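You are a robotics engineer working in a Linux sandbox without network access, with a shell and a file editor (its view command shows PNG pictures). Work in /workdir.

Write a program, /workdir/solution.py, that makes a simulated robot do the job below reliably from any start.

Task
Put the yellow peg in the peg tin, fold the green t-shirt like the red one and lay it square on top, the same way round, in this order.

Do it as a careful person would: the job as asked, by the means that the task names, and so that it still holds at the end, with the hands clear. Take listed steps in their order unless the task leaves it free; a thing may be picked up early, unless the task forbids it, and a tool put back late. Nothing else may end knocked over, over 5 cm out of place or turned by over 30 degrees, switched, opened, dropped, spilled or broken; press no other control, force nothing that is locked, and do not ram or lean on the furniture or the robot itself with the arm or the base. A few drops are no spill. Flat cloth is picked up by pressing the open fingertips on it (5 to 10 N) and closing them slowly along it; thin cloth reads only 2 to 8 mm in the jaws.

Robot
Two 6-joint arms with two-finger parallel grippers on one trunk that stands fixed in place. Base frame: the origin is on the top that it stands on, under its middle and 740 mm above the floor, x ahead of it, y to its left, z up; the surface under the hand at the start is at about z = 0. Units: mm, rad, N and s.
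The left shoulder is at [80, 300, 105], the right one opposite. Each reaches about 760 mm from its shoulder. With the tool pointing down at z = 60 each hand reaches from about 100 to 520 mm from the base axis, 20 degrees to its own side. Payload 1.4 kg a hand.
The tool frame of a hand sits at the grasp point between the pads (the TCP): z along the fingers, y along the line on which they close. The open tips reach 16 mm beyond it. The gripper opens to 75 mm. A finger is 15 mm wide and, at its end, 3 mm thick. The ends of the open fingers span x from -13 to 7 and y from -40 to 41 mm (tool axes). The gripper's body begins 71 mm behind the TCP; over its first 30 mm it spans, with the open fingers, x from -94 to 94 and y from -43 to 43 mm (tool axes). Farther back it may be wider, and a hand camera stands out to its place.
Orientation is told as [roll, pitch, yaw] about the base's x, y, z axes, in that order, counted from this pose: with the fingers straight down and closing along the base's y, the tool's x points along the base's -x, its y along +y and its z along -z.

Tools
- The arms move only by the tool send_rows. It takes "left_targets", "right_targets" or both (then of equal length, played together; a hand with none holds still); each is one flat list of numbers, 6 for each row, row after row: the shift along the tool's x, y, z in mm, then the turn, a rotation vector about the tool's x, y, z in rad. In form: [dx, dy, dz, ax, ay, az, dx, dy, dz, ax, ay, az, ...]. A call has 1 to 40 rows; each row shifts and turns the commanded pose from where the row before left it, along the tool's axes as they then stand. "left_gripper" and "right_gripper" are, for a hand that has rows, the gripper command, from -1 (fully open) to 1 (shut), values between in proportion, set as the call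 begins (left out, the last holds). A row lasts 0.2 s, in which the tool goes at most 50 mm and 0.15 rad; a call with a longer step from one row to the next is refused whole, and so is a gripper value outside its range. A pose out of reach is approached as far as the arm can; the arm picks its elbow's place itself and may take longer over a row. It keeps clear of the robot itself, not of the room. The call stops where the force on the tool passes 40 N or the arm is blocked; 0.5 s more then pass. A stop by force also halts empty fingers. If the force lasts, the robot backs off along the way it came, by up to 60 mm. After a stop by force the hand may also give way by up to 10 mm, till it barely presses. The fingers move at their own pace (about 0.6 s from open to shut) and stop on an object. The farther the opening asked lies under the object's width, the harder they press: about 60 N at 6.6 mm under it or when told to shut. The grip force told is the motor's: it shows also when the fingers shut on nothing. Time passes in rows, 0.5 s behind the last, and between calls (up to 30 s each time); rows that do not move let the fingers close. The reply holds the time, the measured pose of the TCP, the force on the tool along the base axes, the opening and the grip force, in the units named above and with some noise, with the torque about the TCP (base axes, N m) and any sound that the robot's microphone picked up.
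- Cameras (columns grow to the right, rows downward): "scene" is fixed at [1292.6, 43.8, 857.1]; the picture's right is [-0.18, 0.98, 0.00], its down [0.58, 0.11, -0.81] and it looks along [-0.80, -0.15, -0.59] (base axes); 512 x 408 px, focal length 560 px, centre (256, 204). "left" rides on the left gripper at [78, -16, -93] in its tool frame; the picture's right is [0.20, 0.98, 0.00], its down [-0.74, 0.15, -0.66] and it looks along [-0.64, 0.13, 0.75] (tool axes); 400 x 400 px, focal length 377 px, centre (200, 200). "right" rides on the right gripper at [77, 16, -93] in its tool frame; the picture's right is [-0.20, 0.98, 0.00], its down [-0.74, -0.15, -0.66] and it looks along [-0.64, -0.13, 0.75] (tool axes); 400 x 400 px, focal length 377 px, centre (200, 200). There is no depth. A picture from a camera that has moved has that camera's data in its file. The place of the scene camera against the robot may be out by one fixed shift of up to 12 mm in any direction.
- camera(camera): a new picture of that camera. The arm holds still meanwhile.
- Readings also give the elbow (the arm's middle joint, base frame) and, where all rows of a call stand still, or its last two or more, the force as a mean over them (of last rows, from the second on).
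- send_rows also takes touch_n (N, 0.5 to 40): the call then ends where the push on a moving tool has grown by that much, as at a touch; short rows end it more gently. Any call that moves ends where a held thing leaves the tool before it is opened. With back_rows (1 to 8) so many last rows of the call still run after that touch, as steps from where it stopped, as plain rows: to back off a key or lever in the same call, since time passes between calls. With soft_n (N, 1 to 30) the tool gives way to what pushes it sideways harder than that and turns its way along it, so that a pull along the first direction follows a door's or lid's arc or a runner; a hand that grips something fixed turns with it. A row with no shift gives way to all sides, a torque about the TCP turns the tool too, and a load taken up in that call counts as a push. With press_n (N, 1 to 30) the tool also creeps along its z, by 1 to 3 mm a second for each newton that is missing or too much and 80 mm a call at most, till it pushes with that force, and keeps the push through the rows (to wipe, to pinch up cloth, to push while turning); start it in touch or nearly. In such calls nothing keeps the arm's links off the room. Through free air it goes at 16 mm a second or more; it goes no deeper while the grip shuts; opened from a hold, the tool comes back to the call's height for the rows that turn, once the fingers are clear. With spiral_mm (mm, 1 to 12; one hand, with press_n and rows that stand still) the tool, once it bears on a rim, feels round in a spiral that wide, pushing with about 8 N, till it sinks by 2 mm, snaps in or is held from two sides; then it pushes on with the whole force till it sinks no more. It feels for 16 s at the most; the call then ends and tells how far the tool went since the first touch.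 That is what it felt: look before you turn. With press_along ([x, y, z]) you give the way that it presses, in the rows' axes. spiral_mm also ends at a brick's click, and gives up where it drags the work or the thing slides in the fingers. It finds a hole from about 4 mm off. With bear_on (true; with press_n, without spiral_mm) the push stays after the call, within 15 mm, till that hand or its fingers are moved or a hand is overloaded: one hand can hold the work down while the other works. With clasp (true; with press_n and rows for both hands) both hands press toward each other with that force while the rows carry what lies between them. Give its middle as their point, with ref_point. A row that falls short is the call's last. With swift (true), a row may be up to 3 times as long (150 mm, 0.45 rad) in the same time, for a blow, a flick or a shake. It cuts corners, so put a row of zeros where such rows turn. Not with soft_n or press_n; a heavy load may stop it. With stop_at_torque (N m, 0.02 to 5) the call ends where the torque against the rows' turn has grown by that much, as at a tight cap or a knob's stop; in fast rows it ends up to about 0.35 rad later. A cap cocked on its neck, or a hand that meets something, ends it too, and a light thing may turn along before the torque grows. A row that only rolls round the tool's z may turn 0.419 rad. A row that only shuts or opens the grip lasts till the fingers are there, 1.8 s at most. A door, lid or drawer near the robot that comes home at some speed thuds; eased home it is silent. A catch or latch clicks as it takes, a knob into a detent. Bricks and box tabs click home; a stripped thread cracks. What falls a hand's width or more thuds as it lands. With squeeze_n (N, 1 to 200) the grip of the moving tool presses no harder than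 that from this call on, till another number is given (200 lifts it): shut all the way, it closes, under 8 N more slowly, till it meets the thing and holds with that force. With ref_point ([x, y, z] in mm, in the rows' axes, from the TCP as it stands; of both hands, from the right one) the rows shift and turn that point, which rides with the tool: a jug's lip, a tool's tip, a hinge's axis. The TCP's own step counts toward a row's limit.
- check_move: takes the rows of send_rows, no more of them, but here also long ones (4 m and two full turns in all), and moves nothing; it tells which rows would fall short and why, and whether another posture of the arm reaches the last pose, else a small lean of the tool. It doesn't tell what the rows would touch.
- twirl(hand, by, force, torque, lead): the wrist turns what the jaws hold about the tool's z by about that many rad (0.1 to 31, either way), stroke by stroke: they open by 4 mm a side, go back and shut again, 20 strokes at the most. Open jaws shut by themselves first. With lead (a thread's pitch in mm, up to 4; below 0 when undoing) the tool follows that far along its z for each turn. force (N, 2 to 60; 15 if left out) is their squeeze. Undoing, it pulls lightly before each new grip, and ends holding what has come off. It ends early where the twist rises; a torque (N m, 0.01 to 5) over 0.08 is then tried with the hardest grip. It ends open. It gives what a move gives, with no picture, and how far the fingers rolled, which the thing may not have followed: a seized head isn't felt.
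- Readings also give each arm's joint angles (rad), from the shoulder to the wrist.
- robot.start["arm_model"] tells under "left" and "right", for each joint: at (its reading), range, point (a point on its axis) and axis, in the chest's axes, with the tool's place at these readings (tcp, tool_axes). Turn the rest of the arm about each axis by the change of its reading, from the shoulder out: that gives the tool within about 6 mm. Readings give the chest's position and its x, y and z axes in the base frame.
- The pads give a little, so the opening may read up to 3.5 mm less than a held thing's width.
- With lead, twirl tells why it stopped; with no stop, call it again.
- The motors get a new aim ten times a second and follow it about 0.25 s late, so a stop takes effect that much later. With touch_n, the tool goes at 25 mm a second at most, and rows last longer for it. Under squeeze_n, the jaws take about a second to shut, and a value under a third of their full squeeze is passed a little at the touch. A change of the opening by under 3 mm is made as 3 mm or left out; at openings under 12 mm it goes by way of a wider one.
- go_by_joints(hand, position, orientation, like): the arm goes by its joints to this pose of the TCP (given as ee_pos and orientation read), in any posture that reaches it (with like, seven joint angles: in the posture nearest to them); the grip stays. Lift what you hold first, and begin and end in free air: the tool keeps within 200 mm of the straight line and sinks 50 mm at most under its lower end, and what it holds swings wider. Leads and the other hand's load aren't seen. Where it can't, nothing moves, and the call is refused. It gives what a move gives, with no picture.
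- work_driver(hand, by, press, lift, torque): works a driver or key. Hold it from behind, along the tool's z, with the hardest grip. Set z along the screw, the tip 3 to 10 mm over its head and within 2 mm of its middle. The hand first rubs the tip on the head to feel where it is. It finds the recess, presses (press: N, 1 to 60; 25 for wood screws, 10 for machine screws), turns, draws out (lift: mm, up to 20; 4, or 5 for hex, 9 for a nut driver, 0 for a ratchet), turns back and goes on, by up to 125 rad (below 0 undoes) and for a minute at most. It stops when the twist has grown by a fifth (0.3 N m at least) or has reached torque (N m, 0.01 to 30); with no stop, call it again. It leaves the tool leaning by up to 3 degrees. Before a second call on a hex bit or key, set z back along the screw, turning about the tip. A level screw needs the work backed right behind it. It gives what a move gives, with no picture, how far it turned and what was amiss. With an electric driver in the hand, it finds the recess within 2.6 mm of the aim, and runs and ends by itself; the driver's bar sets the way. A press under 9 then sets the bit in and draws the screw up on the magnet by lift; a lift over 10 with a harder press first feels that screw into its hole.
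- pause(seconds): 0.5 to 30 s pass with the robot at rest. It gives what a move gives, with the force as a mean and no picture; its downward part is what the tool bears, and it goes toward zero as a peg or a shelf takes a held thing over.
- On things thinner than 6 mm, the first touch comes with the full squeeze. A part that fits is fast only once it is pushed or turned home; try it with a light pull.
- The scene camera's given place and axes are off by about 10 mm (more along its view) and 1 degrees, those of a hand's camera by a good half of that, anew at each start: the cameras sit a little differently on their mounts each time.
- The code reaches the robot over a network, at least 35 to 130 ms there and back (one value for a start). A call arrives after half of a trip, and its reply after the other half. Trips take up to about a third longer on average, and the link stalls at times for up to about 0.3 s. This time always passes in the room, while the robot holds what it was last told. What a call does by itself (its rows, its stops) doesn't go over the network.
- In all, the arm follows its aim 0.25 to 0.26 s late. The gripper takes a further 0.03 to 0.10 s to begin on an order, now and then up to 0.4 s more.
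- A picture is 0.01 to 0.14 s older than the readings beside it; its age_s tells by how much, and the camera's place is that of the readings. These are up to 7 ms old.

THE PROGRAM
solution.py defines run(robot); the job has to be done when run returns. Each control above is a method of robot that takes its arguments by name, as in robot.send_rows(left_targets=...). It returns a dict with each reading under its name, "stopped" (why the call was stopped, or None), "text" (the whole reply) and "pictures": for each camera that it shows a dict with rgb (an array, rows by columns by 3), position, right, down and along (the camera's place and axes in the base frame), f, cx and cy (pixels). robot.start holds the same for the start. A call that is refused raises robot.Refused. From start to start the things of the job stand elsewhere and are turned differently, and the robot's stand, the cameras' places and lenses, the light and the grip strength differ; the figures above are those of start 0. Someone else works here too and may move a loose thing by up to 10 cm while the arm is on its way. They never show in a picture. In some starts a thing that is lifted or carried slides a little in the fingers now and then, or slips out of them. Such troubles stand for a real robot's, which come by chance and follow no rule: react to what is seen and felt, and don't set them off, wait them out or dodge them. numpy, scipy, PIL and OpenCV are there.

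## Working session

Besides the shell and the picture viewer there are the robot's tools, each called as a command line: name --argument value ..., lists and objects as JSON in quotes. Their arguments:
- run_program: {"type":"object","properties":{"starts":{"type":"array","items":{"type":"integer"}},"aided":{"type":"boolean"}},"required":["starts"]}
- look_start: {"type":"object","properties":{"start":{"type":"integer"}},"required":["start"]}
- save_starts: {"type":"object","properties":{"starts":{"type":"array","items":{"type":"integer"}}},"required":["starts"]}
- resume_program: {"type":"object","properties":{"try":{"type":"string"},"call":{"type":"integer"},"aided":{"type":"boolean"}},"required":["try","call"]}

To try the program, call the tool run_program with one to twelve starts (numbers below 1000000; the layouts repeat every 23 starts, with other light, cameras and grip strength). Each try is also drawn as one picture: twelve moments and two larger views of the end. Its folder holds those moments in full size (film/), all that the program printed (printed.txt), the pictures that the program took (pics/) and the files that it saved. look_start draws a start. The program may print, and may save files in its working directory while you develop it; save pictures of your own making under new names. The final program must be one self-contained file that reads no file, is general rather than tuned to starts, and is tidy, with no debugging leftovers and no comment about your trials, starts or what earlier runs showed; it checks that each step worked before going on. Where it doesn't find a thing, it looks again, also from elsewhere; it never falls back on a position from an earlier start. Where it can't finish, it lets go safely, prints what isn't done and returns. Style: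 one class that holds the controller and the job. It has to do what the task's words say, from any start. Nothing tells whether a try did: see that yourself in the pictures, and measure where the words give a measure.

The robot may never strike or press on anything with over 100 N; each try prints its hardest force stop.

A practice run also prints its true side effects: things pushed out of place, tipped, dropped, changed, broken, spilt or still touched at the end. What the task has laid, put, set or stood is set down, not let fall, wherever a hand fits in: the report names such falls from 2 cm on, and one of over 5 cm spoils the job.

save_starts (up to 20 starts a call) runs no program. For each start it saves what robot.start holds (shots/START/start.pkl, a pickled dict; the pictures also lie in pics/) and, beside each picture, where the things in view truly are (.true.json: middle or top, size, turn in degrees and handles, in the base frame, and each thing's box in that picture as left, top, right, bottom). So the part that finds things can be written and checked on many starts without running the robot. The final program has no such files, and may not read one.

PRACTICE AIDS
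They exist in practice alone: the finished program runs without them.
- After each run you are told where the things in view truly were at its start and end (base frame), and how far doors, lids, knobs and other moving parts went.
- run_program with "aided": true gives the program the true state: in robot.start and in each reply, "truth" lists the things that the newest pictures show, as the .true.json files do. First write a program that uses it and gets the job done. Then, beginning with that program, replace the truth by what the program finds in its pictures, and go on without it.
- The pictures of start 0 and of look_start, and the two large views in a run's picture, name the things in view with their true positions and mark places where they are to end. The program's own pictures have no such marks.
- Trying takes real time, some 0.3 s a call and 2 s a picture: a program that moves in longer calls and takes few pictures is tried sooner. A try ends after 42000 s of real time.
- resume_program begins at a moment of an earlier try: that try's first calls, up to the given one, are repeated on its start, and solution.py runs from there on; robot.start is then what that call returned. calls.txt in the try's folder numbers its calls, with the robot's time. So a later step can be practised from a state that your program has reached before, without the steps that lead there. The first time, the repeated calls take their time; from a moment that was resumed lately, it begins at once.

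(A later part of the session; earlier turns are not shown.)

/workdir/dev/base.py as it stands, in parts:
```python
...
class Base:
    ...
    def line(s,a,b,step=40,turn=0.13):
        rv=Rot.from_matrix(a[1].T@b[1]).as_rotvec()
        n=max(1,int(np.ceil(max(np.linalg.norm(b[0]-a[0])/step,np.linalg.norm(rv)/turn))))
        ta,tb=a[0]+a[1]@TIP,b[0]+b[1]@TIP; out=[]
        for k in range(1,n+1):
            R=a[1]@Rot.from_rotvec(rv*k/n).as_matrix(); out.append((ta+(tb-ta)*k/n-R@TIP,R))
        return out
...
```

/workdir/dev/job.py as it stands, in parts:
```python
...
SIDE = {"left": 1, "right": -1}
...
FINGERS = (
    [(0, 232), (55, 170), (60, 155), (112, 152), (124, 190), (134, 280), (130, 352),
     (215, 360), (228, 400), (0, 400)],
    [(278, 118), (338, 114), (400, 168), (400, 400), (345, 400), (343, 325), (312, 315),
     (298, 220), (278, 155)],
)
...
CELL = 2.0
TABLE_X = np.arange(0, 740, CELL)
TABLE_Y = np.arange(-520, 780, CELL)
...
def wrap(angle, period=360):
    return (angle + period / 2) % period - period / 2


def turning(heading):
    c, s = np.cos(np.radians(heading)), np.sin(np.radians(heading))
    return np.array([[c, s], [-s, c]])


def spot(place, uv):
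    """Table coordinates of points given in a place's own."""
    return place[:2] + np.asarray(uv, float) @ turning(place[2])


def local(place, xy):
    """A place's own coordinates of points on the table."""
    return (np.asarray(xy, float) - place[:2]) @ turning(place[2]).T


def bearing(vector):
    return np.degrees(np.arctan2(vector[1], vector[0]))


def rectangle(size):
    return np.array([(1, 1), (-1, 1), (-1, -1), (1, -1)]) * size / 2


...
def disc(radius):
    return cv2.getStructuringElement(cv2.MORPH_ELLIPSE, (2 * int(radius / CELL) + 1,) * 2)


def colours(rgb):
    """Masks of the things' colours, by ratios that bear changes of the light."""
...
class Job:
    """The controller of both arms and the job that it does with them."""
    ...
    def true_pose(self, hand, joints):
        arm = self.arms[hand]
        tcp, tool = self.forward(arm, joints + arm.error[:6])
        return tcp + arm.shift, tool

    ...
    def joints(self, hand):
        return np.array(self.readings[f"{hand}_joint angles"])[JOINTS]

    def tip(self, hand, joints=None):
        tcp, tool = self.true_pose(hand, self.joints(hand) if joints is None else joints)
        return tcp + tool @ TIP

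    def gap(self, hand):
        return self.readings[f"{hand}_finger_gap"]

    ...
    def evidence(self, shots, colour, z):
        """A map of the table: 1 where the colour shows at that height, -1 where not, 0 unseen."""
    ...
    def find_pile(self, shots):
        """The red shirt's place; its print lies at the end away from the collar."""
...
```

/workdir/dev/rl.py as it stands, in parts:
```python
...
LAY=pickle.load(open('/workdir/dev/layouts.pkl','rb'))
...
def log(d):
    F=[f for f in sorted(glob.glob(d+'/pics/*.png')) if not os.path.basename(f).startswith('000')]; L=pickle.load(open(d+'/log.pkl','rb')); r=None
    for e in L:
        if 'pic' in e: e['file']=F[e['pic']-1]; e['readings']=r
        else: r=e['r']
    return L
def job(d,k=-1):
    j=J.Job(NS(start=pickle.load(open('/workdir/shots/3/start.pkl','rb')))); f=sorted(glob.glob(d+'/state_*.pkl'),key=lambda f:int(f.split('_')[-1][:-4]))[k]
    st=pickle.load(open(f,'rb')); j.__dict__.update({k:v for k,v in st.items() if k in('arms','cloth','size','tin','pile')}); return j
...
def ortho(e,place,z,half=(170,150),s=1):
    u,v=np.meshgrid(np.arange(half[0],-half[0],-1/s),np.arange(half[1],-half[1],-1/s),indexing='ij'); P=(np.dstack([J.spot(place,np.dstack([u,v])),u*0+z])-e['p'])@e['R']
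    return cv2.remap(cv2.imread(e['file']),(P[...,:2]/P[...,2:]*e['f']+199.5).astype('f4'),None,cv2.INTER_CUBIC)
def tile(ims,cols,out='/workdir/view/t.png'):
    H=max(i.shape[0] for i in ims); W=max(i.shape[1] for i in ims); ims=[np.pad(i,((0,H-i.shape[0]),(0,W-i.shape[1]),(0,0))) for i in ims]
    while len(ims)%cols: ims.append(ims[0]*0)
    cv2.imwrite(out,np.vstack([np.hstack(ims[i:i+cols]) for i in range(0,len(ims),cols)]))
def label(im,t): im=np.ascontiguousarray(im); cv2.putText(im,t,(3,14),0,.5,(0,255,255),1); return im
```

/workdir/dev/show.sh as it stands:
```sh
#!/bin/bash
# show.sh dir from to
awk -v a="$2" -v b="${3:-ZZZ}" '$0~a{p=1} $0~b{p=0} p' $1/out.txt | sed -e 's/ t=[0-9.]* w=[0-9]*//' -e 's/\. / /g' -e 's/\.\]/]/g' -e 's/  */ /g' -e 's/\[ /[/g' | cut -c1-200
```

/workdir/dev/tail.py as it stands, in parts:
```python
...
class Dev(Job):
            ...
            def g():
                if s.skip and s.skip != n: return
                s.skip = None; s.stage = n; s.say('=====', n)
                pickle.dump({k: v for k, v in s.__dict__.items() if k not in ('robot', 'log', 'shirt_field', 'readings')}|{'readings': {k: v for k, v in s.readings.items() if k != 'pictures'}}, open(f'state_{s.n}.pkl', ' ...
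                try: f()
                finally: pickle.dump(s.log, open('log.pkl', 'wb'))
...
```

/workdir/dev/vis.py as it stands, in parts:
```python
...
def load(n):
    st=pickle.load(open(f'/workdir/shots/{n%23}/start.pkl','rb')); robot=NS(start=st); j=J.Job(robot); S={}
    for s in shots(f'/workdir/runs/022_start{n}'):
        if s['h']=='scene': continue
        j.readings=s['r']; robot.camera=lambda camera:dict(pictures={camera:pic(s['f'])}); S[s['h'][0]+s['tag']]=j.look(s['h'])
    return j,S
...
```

View /workdir/view/t.png

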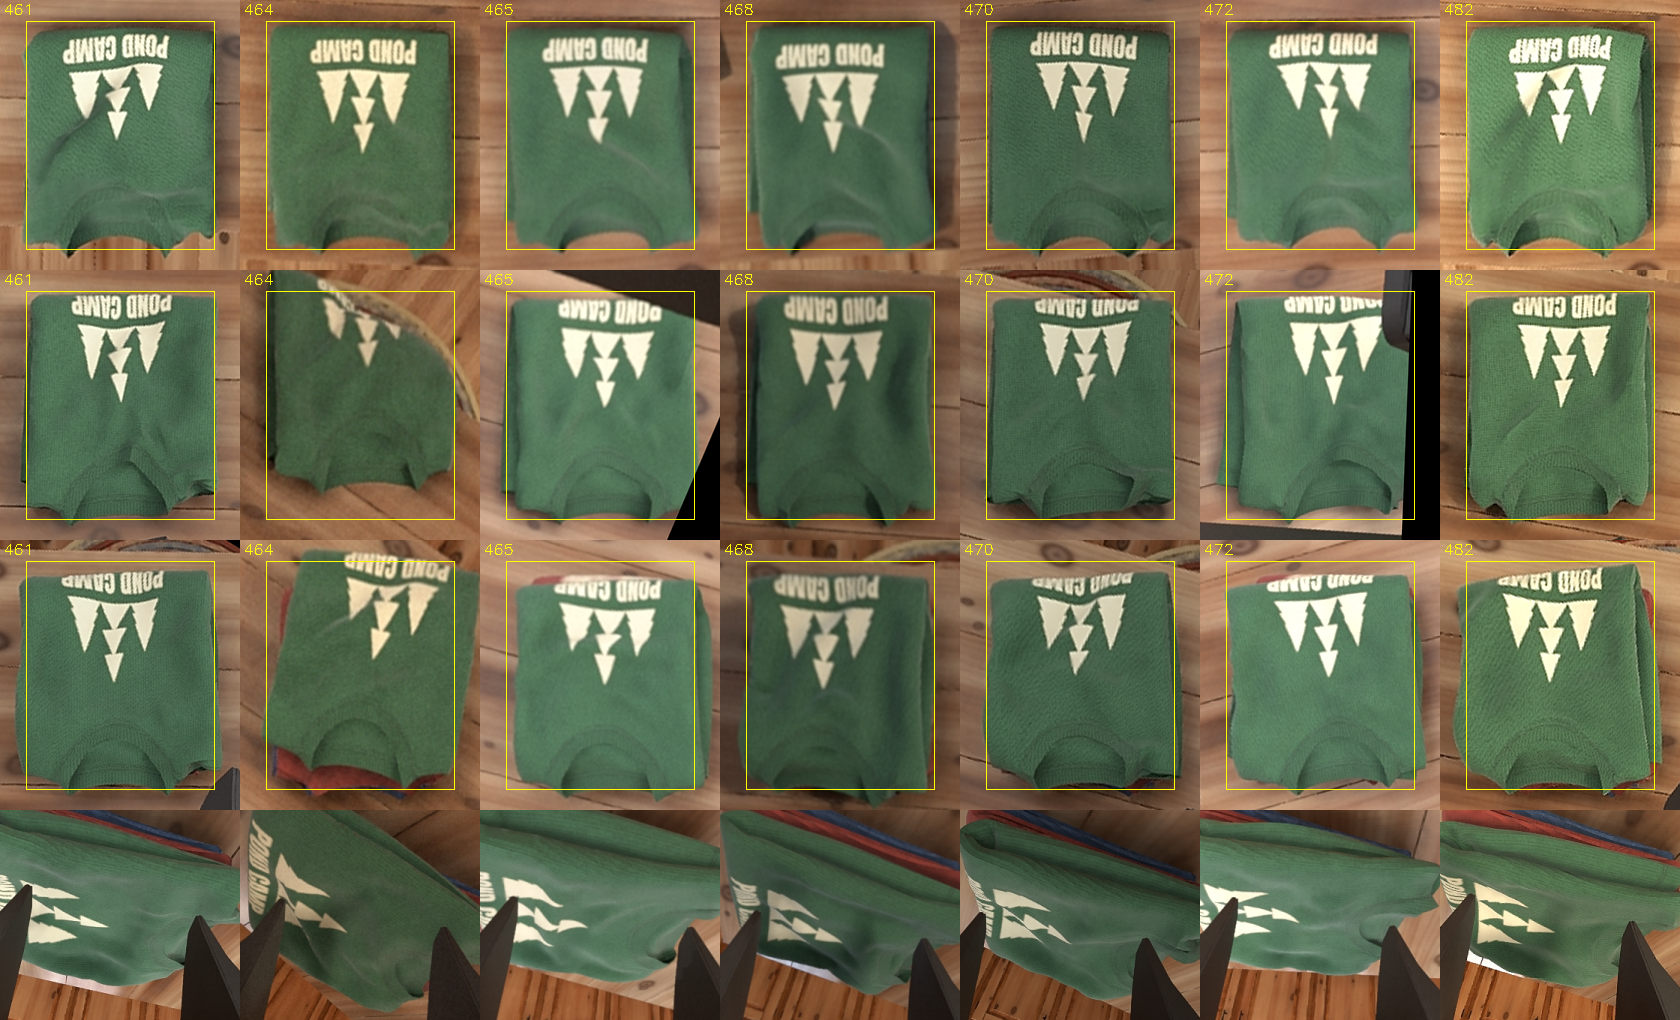

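```bash
cd /workdir/dev; ./show.sh ../runs/024_start464 'turning' | grep -v rise; cat > v.py <<'E'
from rl import *
L=log('../runs/024_start464'); E=[e for e in L if 'p' in e and e['stage'][:3] in('lin','che')]; ims=[label(cv2.imread(e['file']),str(e['n'])) for e in E[:4]]+[label(cv2.imread(e['file']),str(e['n'])) for e in L if e['name']=='camera' and e['k']['camera']=='scene'][-1:]
tile(ims,5)
E
python3 v.py
```

```text
#93 ===== turning the shirt
#95 find the red shirt pic 30 [456 590 38] 0.91
#97 find the red shirt pic 31 [456 586 35] 1.18
#99 slide left [513 72 14] err [1 0 16] F [2 -1 7] gap 75.0
#100 slide left [403 149 11] err [3 -1 13] F [1 -0 7] gap 75.0
#101 slide left [403 150 11] err [6 -1 13] F [3 -2 6] gap 75.0
#104 find the folded shirt pic 32 [401.6 152.3 33.2 215.4 185.9] 1
#104 ===== lining the shirt up with the pile
#106 find the red shirt pic 33 [458 590 35] 1.06
#108 slide left [403 151 11] err [1 -2 13] F [4 -1 7] gap 75.0
#109 slide left [585 394 16] err [-2 -12 18] F [-12 -4 2] gap 75.0
#110 slide left [591 408 16] err [2 -10 18] F [-3 -3 4] gap 75.0
#113 find the folded shirt pic 34 [566.5 390.3 32.5 163.6 185.5] 1
#115 find the red shirt pic 35 [454 588 35] 1.04
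#117 slide left [566 391 14] err [-0 1 16] F [2 0 3] gap 75.0
#118 slide left [579 397 14] err [-4 -6 16] F [-14 -4 2] gap 75.0
#119 slide left [587 405 15] err [0 -5 17] F [5 -1 6] gap 75.0
#122 find the folded shirt pic 36 [584.9 397 32.5 152 187.3] 1
#124 find the red shirt pic 37 [458 590 35] 1.07
#124 ===== laying the shirt on the pile
#126 pinch left [542 467 15] err [1 1 18] F [1 1 9] gap 55.8
#127 pinch left [548 468 13] err [7 2 17] F [1 1 5] gap 5.3
#128 draw_onto_pile left [426 639 57] err [1 2 -1] F [6 6 3] gap 5.3
#130 draw_onto_pile left [405 664 113] err [1 -2 1] F [-6 -10 -4] gap 30.4
#131 ===== checking the pile
#133 find the folded shirt pic 39 [474.6 584.8 25.1 209 188.6] 1
Stopped: the green shirt lies 35 mm off the red one Not done: checking the pile.
```

View /workdir/view/t.png

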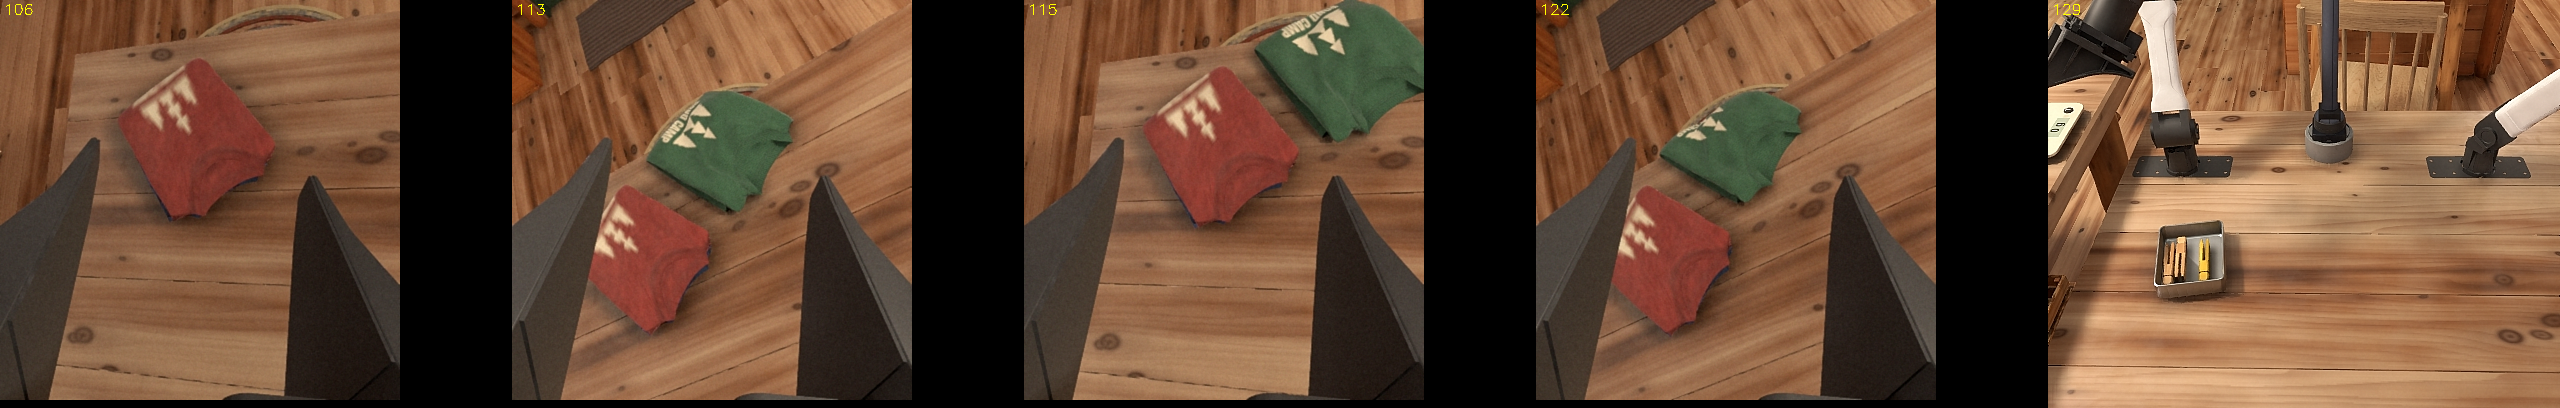

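```bash
cd /workdir/dev; cat > v.py <<'E'
from rl import *
ims=[]
for d in sorted(glob.glob('../runs/02[34]_*'),key=lambda d:int(d[-3:])%23):
    n=int(d[-3:])
    if n==418: continue
    L=log(d); E=[e for e in L if 'p' in e and e['p'][2]>300]; acc=[]
    for e in E[1:]+E[:1]:
        im=ortho(e,np.array([650,250,0.]),0,(150,450),.5); hid=[np.array(f,'i4') for f in J.FINGERS]; m=cv2.fillPoly(np.full((400,400,3),255,'u1'),hid,(0,0,0))[:,::-J.SIDE[e['k']['camera']]]; cv2.imwrite('/tmp/m.png',m)
        m=ortho({**e,'file':'/tmp/m.png'},np.array([650,250,0.]),0,(150,450),.5)>250; acc.append(np.where(m,im,np.nan))
    im=np.nan_to_num(np.nanmedian(acc,0)).astype('u1')
    for x in(600,650,700,750): cv2.line(im,(0,(800-x)//2),(14,(800-x)//2),(0,255,255)); cv2.line(im,(200,(800-x)//2),(214,(800-x)//2),(0,255,255))
    Y=LAY[n%23]; p=Y['folded red t-shirt']; ims.append(label(im,'%d hem %d pile %d,%d,%d'%(n%23,np.array(Y['green t-shirt']['own_corners'])[:2,0].max(),*p['centre'][:2],p['yaw']-90)))
tile(ims,4)
E
python3 v.py 2>/dev/null
```

```text
(no output)
```

View /workdir/view/t.png

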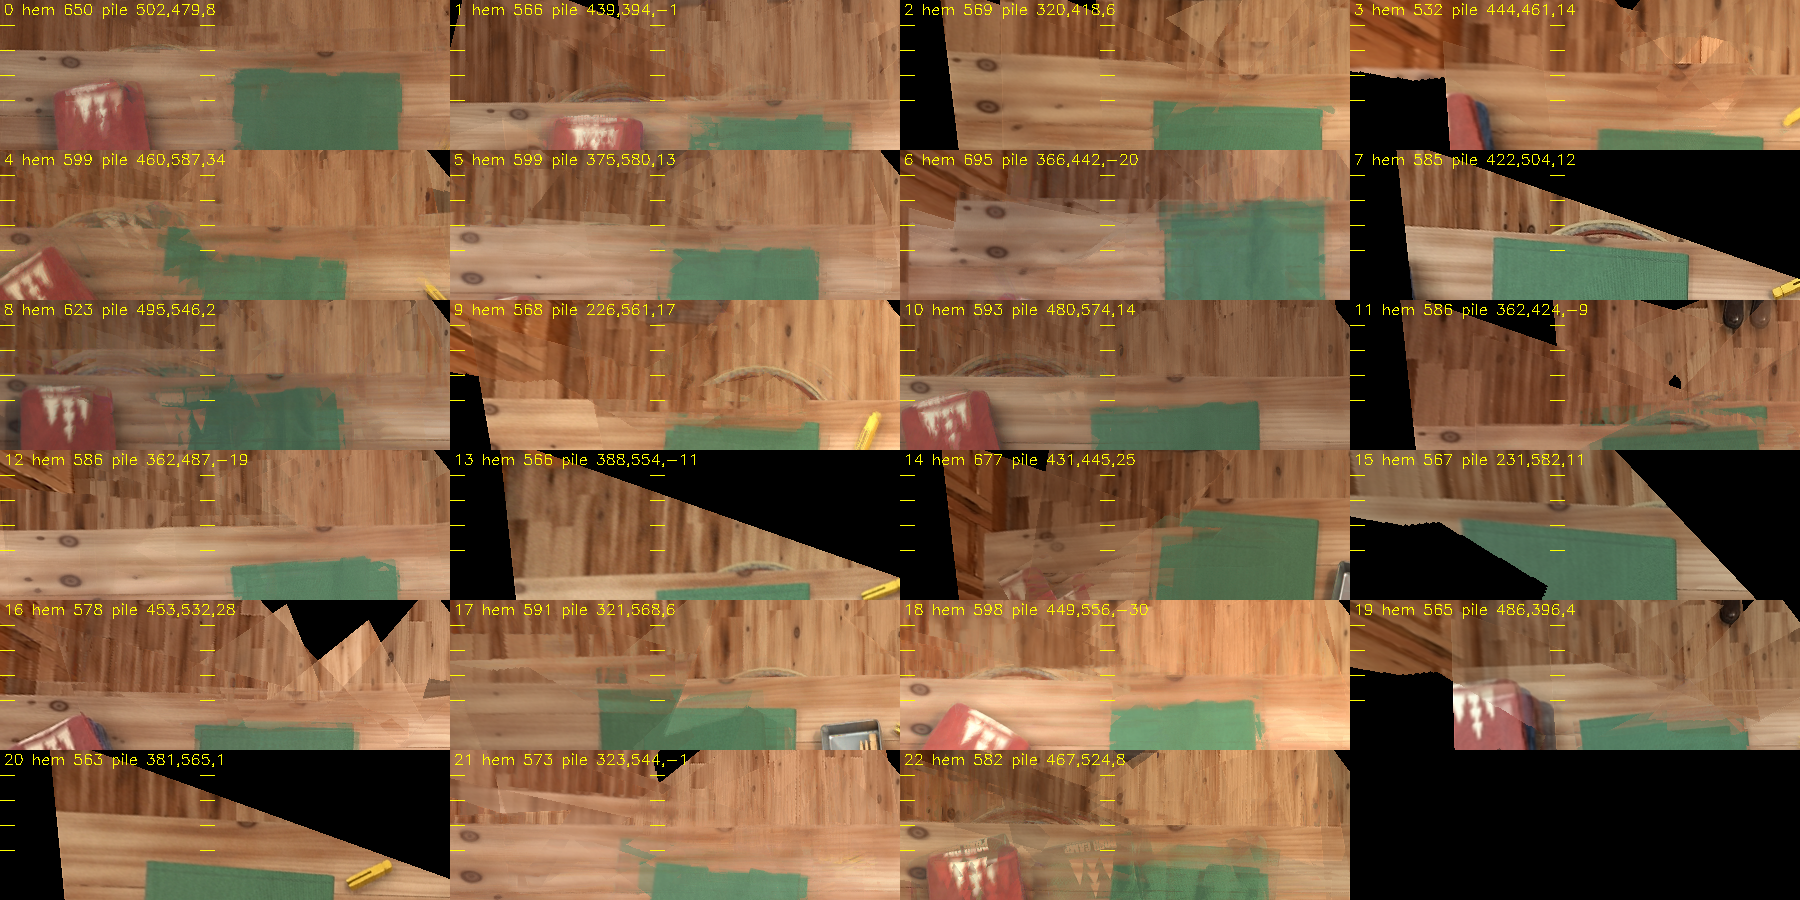

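```bash
cd /workdir/dev; ls ../runs/024_start461/film | tr '\n' ' '; cat > v.py <<'E'
from rl import *
ims=[]
for n in (461,470):
    d=f'../runs/024_start{n}'; L=log(d); END=pickle.load(open(d+'/end.pkl','rb')); P=[e for e in L if 'p' in e]
    e=[e for e in P if e['stage'][:3]=='lin'][0]; ims.append(ortho(e,END['pile'],38,(135,110),1.6))
    e=[e for e in P if e['stage'][:3]=='che'][-1]; ims.append(ortho(e,END['pile'],58,(135,110),1.6))
    ims.append(cv2.resize(cv2.imread(P[-1]['file']),(432,432)))
top=np.hstack(ims[:5])
L=log('../runs/024_start461'); F=[e['file'] for e in L if e['name']=='camera' and e['k']['camera']=='scene']
f=sorted(glob.glob('../runs/024_start461/film/*'))
bot=np.hstack([cv2.resize(cv2.imread(x)[170:380,312:512],None,fx=2.2,fy=2.2,interpolation=cv2.INTER_CUBIC) for x in (f[0],F[-2],F[-1],f[-1])])
tile([top,bot],1)
E
python3 v.py
```

```text
00_0s.png 01_27s.png 02_49s.png 03_70s.png 04_92s.png 05_115s.png 06_145s.png 07_159s.png 08_188s.png 09_222s.png 10_270s.png 11_296s.png 
```

View /workdir/view/t.png

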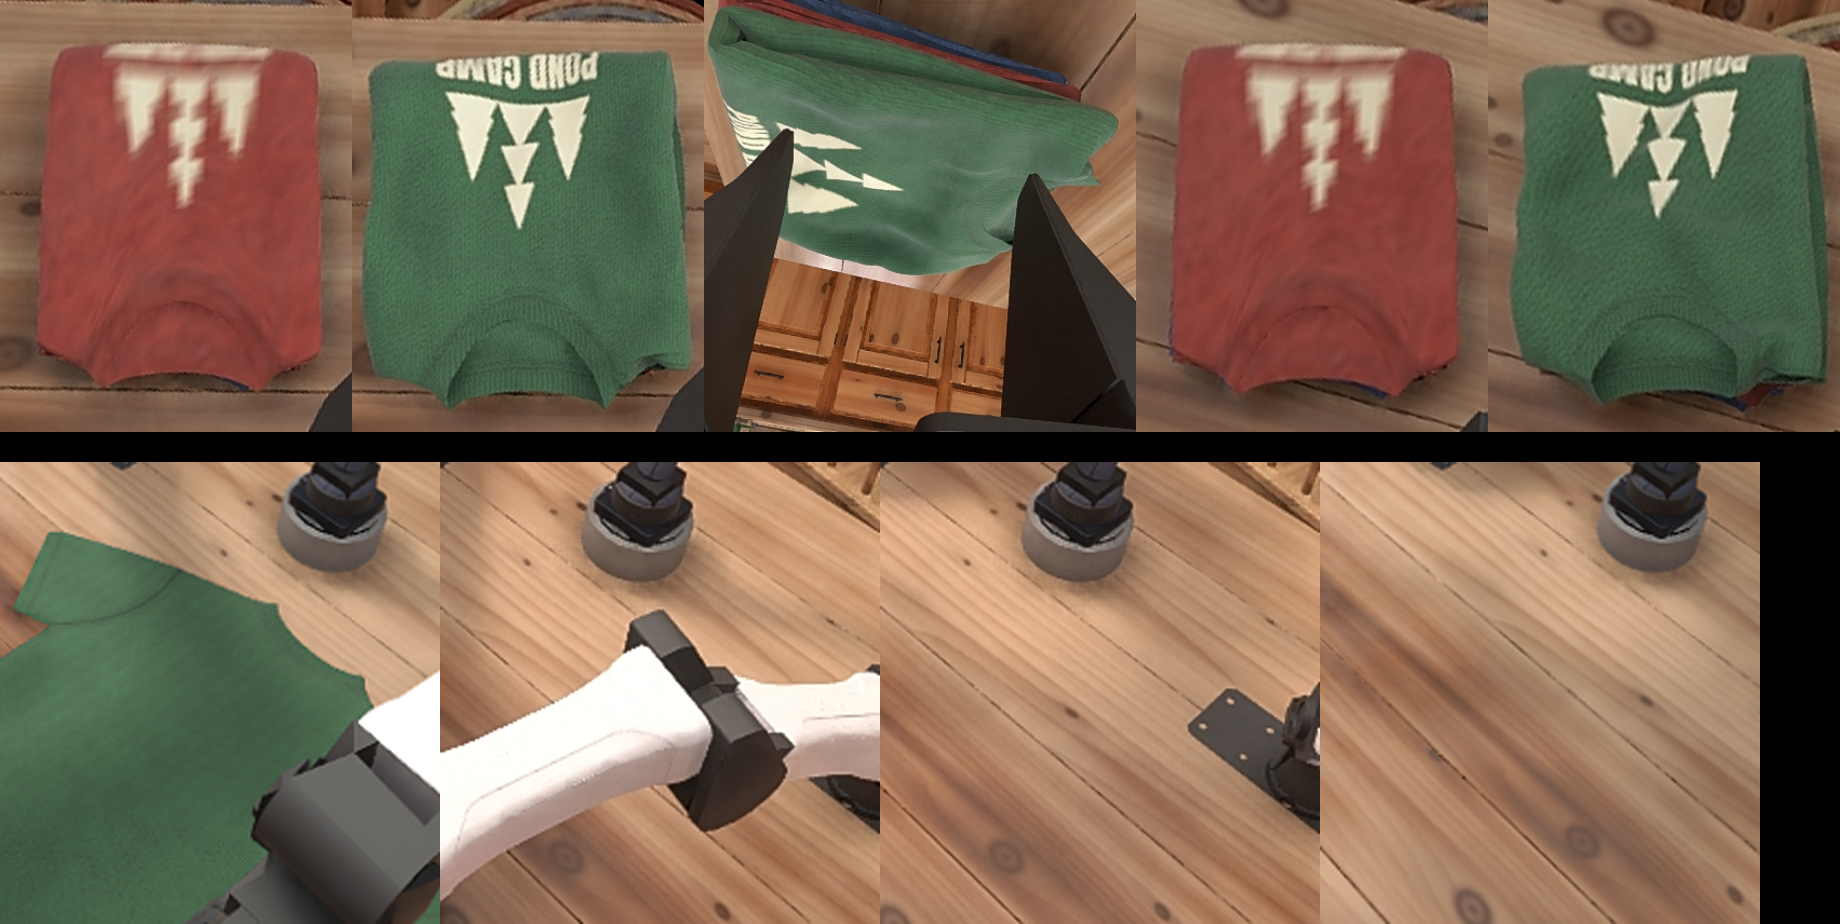

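```bash
cd /workdir/dev; cat > draw.py <<'E'
from rl import *
np.set_printoptions(precision=0,suppress=True,linewidth=170)
for d in sys.argv[1:]:
    if not os.path.exists(d+'/end.pkl'): continue
    n=int(d[-3:]); L=log(d); j=job(d); END=pickle.load(open(d+'/end.pkl','rb')); st=[s for s in (pickle.load(open(f,'rb')) for f in glob.glob(d+'/state_*.pkl')) if s['stage'][:3]=='lay'][0]
    A=np.r_[st['pile'][:2],J.wrap(st['pile'][2],180)]; pk=np.r_[st['cloth'][:2],J.wrap(st['cloth'][2],180)]; T=LAY[n%23]['folded red t-shirt']; o=[]
    E=[e for e in L if e['stage'][:3]=='lay' and e['name']=='send_rows']; k=[i for i,e in enumerate(E) if e['k'].get('left_gripper')==1][0]
    for e,fr in((E[k-1],pk),(E[k],pk),(E[k+1],A)):
        j.readings=e['r']; t=j.tip('left'); R=j.true_pose('left',j.joints('left'))[1]; a=J.turning(A[2])@R[:2,2]; o+=[np.r_[J.local(fr,t[:2]),t[2]]]
    print(n,'w',round(st['size'][1]),'touch',o[0],'shut',o[1],'gap',j.gap('left'),'end',o[2],'lean/tilt',np.degrees(np.arcsin(a))*(1,-1),'yaw',round(J.wrap(J.bearing(R[:2,1])-90-A[2],180)),'| off',J.local(A,END['cloth'][:2]),round(J.wrap(END['cloth'][2]-A[2],180)),'w',round(END['size'][1]),'pile err',-J.local(A,T['centre'][:2]),round(J.wrap(A[2]-T['yaw']+90,180)))
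E
python3 draw.py ../runs/024_*; cat > v.py <<'E'
from rl import *
for n in range(23):
    L=LAY[n]; g=L['green t-shirt']; c=np.array(g['own_corners'])[:2,:2].mean(0); o=np.array(g['neck'][:2]); T=np.r_[o,J.bearing(c-o)]; t=L['peg tin']; t=np.r_[t['centre'][:2],t['yaw']-90]
    print(n,round(np.linalg.norm(np.maximum(abs(J.local(t,J.spot(T,(137,-242))))-J.TIN/2,0))),end='; ')
E
python3 v.py
```

```text
461 w 191 touch [ 3. 82.  9.] shut [ 4. 76.  8.] gap 5.4 end [ 2. 57. 65.] lean/tilt [12.  9.] yaw 0 | off [-5.  4.] 3 w 202 pile err [-5.  6.] 2
464 w 187 touch [ 1. 82. 15.] shut [ 7. 79. 13.] gap 5.3 end [ 2. 58. 57.] lean/tilt [28.  8.] yaw 0 | off [ 11. -14.] -10 w 189 pile err [0. 4.] 1
465 w 188 touch [ 1. 83.  8.] shut [ 3. 80.  7.] gap 4.3 end [-1. 58. 59.] lean/tilt [14.  9.] yaw 0 | off [-11. -13.] 0 w 195 pile err [-4.  3.] 2
468 w 182 touch [ 0. 79. 13.] shut [ 4. 78. 10.] gap 4.0 end [-1. 58. 69.] lean/tilt [35.  7.] yaw 1 | off [-7.  1.] -3 w 185 pile err [-0.  8.] 2
470 w 182 touch [ 4. 79. 13.] shut [ 8. 78. 12.] gap 5.3 end [ 6. 57. 62.] lean/tilt [29.  8.] yaw 0 | off [-5. -3.] 3 w 192 pile err [-1.  4.] 1
472 w 185 touch [ 0. 82.  9.] shut [ 2. 77.  8.] gap 5.6 end [-1. 57. 66.] lean/tilt [6. 9.] yaw 0 | off [-6. -6.] 4 w 187 pile err [-3.  4.] 4
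482 w 183 touch [ 3. 79. 13.] shut [ 5. 75. 10.] gap 6.1 end [ 2. 56. 63.] lean/tilt [20.  8.] yaw 0 | off [-4.  1.] 5 w 193 pile err [8. 9.] 1
0 92; 1 81; 2 95; 3 214; 4 128; 5 74; 6 67; 7 26; 8 0; 9 58; 10 28; 11 47; 12 76; 13 91; 14 64; 15 111; 16 113; 17 113; 18 39; 19 70; 20 123; 21 126; 22 49; 
```

```bash
cd /workdir/dev; cat > pile.py <<'E'
from rl import *
from job import *
j=J.Job(NS(start=pickle.load(open('/workdir/shots/3/start.pkl','rb')))); j.camera_pose=lambda s:(s.p,s.R)
def mk(e):
    rgb=cv2.imread(e['file'])[...,::-1].astype('f4')
    return NS(p=e['p'],R=e['R'],focal=e['f'],centre=np.array([199.5,199.5]),rgb=rgb,colours=J.colours(rgb),clear=cv2.fillPoly(np.ones((400,400),'f4'),[np.array(f,'i4') for f in FINGERS],0)[:,::-1])
out=[];ims=[]
for d in sorted(glob.glob('../runs/02[34]_*')):
    n=int(d[-3:]); T=LAY[n%23]['folded red t-shirt']; T=np.r_[T['centre'][:2],T['yaw']-90]
    for e in log(d):
        if 'p' in e and e['stage'][:3]=='lin' and np.hypot(*(e['p'][:2]-e['R'][:2,2]*e['p'][2]/e['R'][2,2]-T[:2]))<110:
            sh=mk(e); p,sc=j.find_pile([sh]); ev=j.evidence([sh],'red',32); solid=cv2.morphologyEx(ev,cv2.MORPH_CLOSE,disc(22))
            u=np.arange(-70,71,4.); v=np.arange(-115,115.1,1); cells=(spot(p,np.dstack(np.meshgrid(u,v,indexing='ij')))-(TABLE_X[0],TABLE_Y[0]))/CELL; m=(map_coordinates(solid,np.moveaxis(cells,-1,0),order=1)+1)/2
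            m[:,abs(v)<70]=1; mid=m@v/m.sum(1); k,c=np.polyfit(u,mid,1); q=np.r_[spot(p,(0,c)),p[2]+np.degrees(k)]
            r=np.r_[local(T,p[:2]),wrap(p[2]-T[2]),local(T,q[:2])[1],wrap(q[2]-T[2])]; out.append(r); print(n,r.round(1),round(sc,2),m.sum(1).mean().round(),local(T,e['p'][:2]).round())
            im=ortho(e,T,32,(135,120)); cv2.rectangle(im,(120-94,135-114),(120+94,135+114),(0,255,255),1); last=label(im,str(n))
    if out and (not ims or ims[-1] is not last): ims.append(last)
print(np.mean(out,0).round(1),np.std(out,0).round(1)); tile(ims,6)
E
python3 pile.py
```

```text
409 [-6.3  1.   1.   2.1 -3.1] 1.05 183.0 [ -91. -233.]
409 [-3.6  0.2  1.   1.9 -2.6] 1.06 182.0 [ -90. -236.]
412 [-5.1  5.9  2.   6.7  1.6] 0.99 192.0 [ -99. -161.]
412 [-5.   1.9  1.   3.   0.7] 1.03 178.0 [-166.  -77.]
412 [-3.1  3.9  2.   5.7  1.7] 0.98 191.0 [ -98. -160.]
412 [-3.   1.9  1.   3.4  0.9] 1.03 179.0 [-166.  -79.]
414 [0.7 5.  2.  7.8 5.9] 1.05 183.0 [-238.  -96.]
414 [-1.3  5.2  2.   7.6  5.9] 1.05 182.0 [-236.  -90.]
420 [-6.5  6.1  1.   7.2  1.3] 0.97 192.0 [ -76. -147.]
420 [-5.8  4.3  1.   4.4  1.1] 1.0 177.0 [-153.  -70.]
420 [-2.1  5.6  3.   6.1  1.5] 0.97 189.0 [ -74. -149.]
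420 [-5.8  4.3  1.   5.   0.5] 0.99 177.0 [-150.  -71.]
461 [-7.1  5.9  3.   9.7  6. ] 1.01 185.0 [-182. -101.]
461 [-5.1  5.9  2.   9.1  6.6] 1.02 185.0 [-181. -102.]
464 [0.  3.6 1.  6.3 4.9] 1.06 182.0 [-259.  -22.]
464 [-4.4  4.2  1.   6.   4.6] 1.04 181.0 [-260.  -23.]
464 [0.  3.6 1.  5.4 4.2] 1.07 180.0 [-264.  -23.]
465 [-6.4  3.5  2.   6.3  8.2] 1.0 190.0 [-173. -155.]
465 [-4.4  3.1  2.   6.3  5.9] 1.0 190.0 [-174. -155.]
465 [-8.8  2.   0.   2.9  1.1] 1.04 178.0 [-216.  -67.]
468 [-0.7  8.   3.  12.   5.7] 1.05 189.0 [-222. -125.]
468 [-0.7  8.   2.  12.3  5.5] 1.04 189.0 [-223. -124.]
470 [1.  3.9 1.  7.8 5.7] 1.04 185.0 [-237. -103.]
470 [-1.   4.4  1.   7.3  6.1] 1.03 184.0 [-236. -102.]
472 [-6.1  5.3  4.   4.8  2.5] 0.96 192.0 [ -57. -169.]
472 [-13.    0.8   2.    1.7   2.1] 1.01 176.0 [-152.  -94.]
472 [-3.5  4.1  4.   2.9  2. ] 0.95 189.0 [ -59. -167.]
472 [-13.    0.8   2.    1.5   2.1] 1.01 175.0 [-151.  -94.]
482 [ 8.3  8.9  1.  13.7  3.6] 1.05 187.0 [-221. -121.]
482 [ 8.3  8.9  1.  13.3  4.2] 1.04 187.0 [-218. -117.]
[-3.4  4.3  1.7  6.3  3.2] [4.6 2.3 0.9 3.3 2.7]
```

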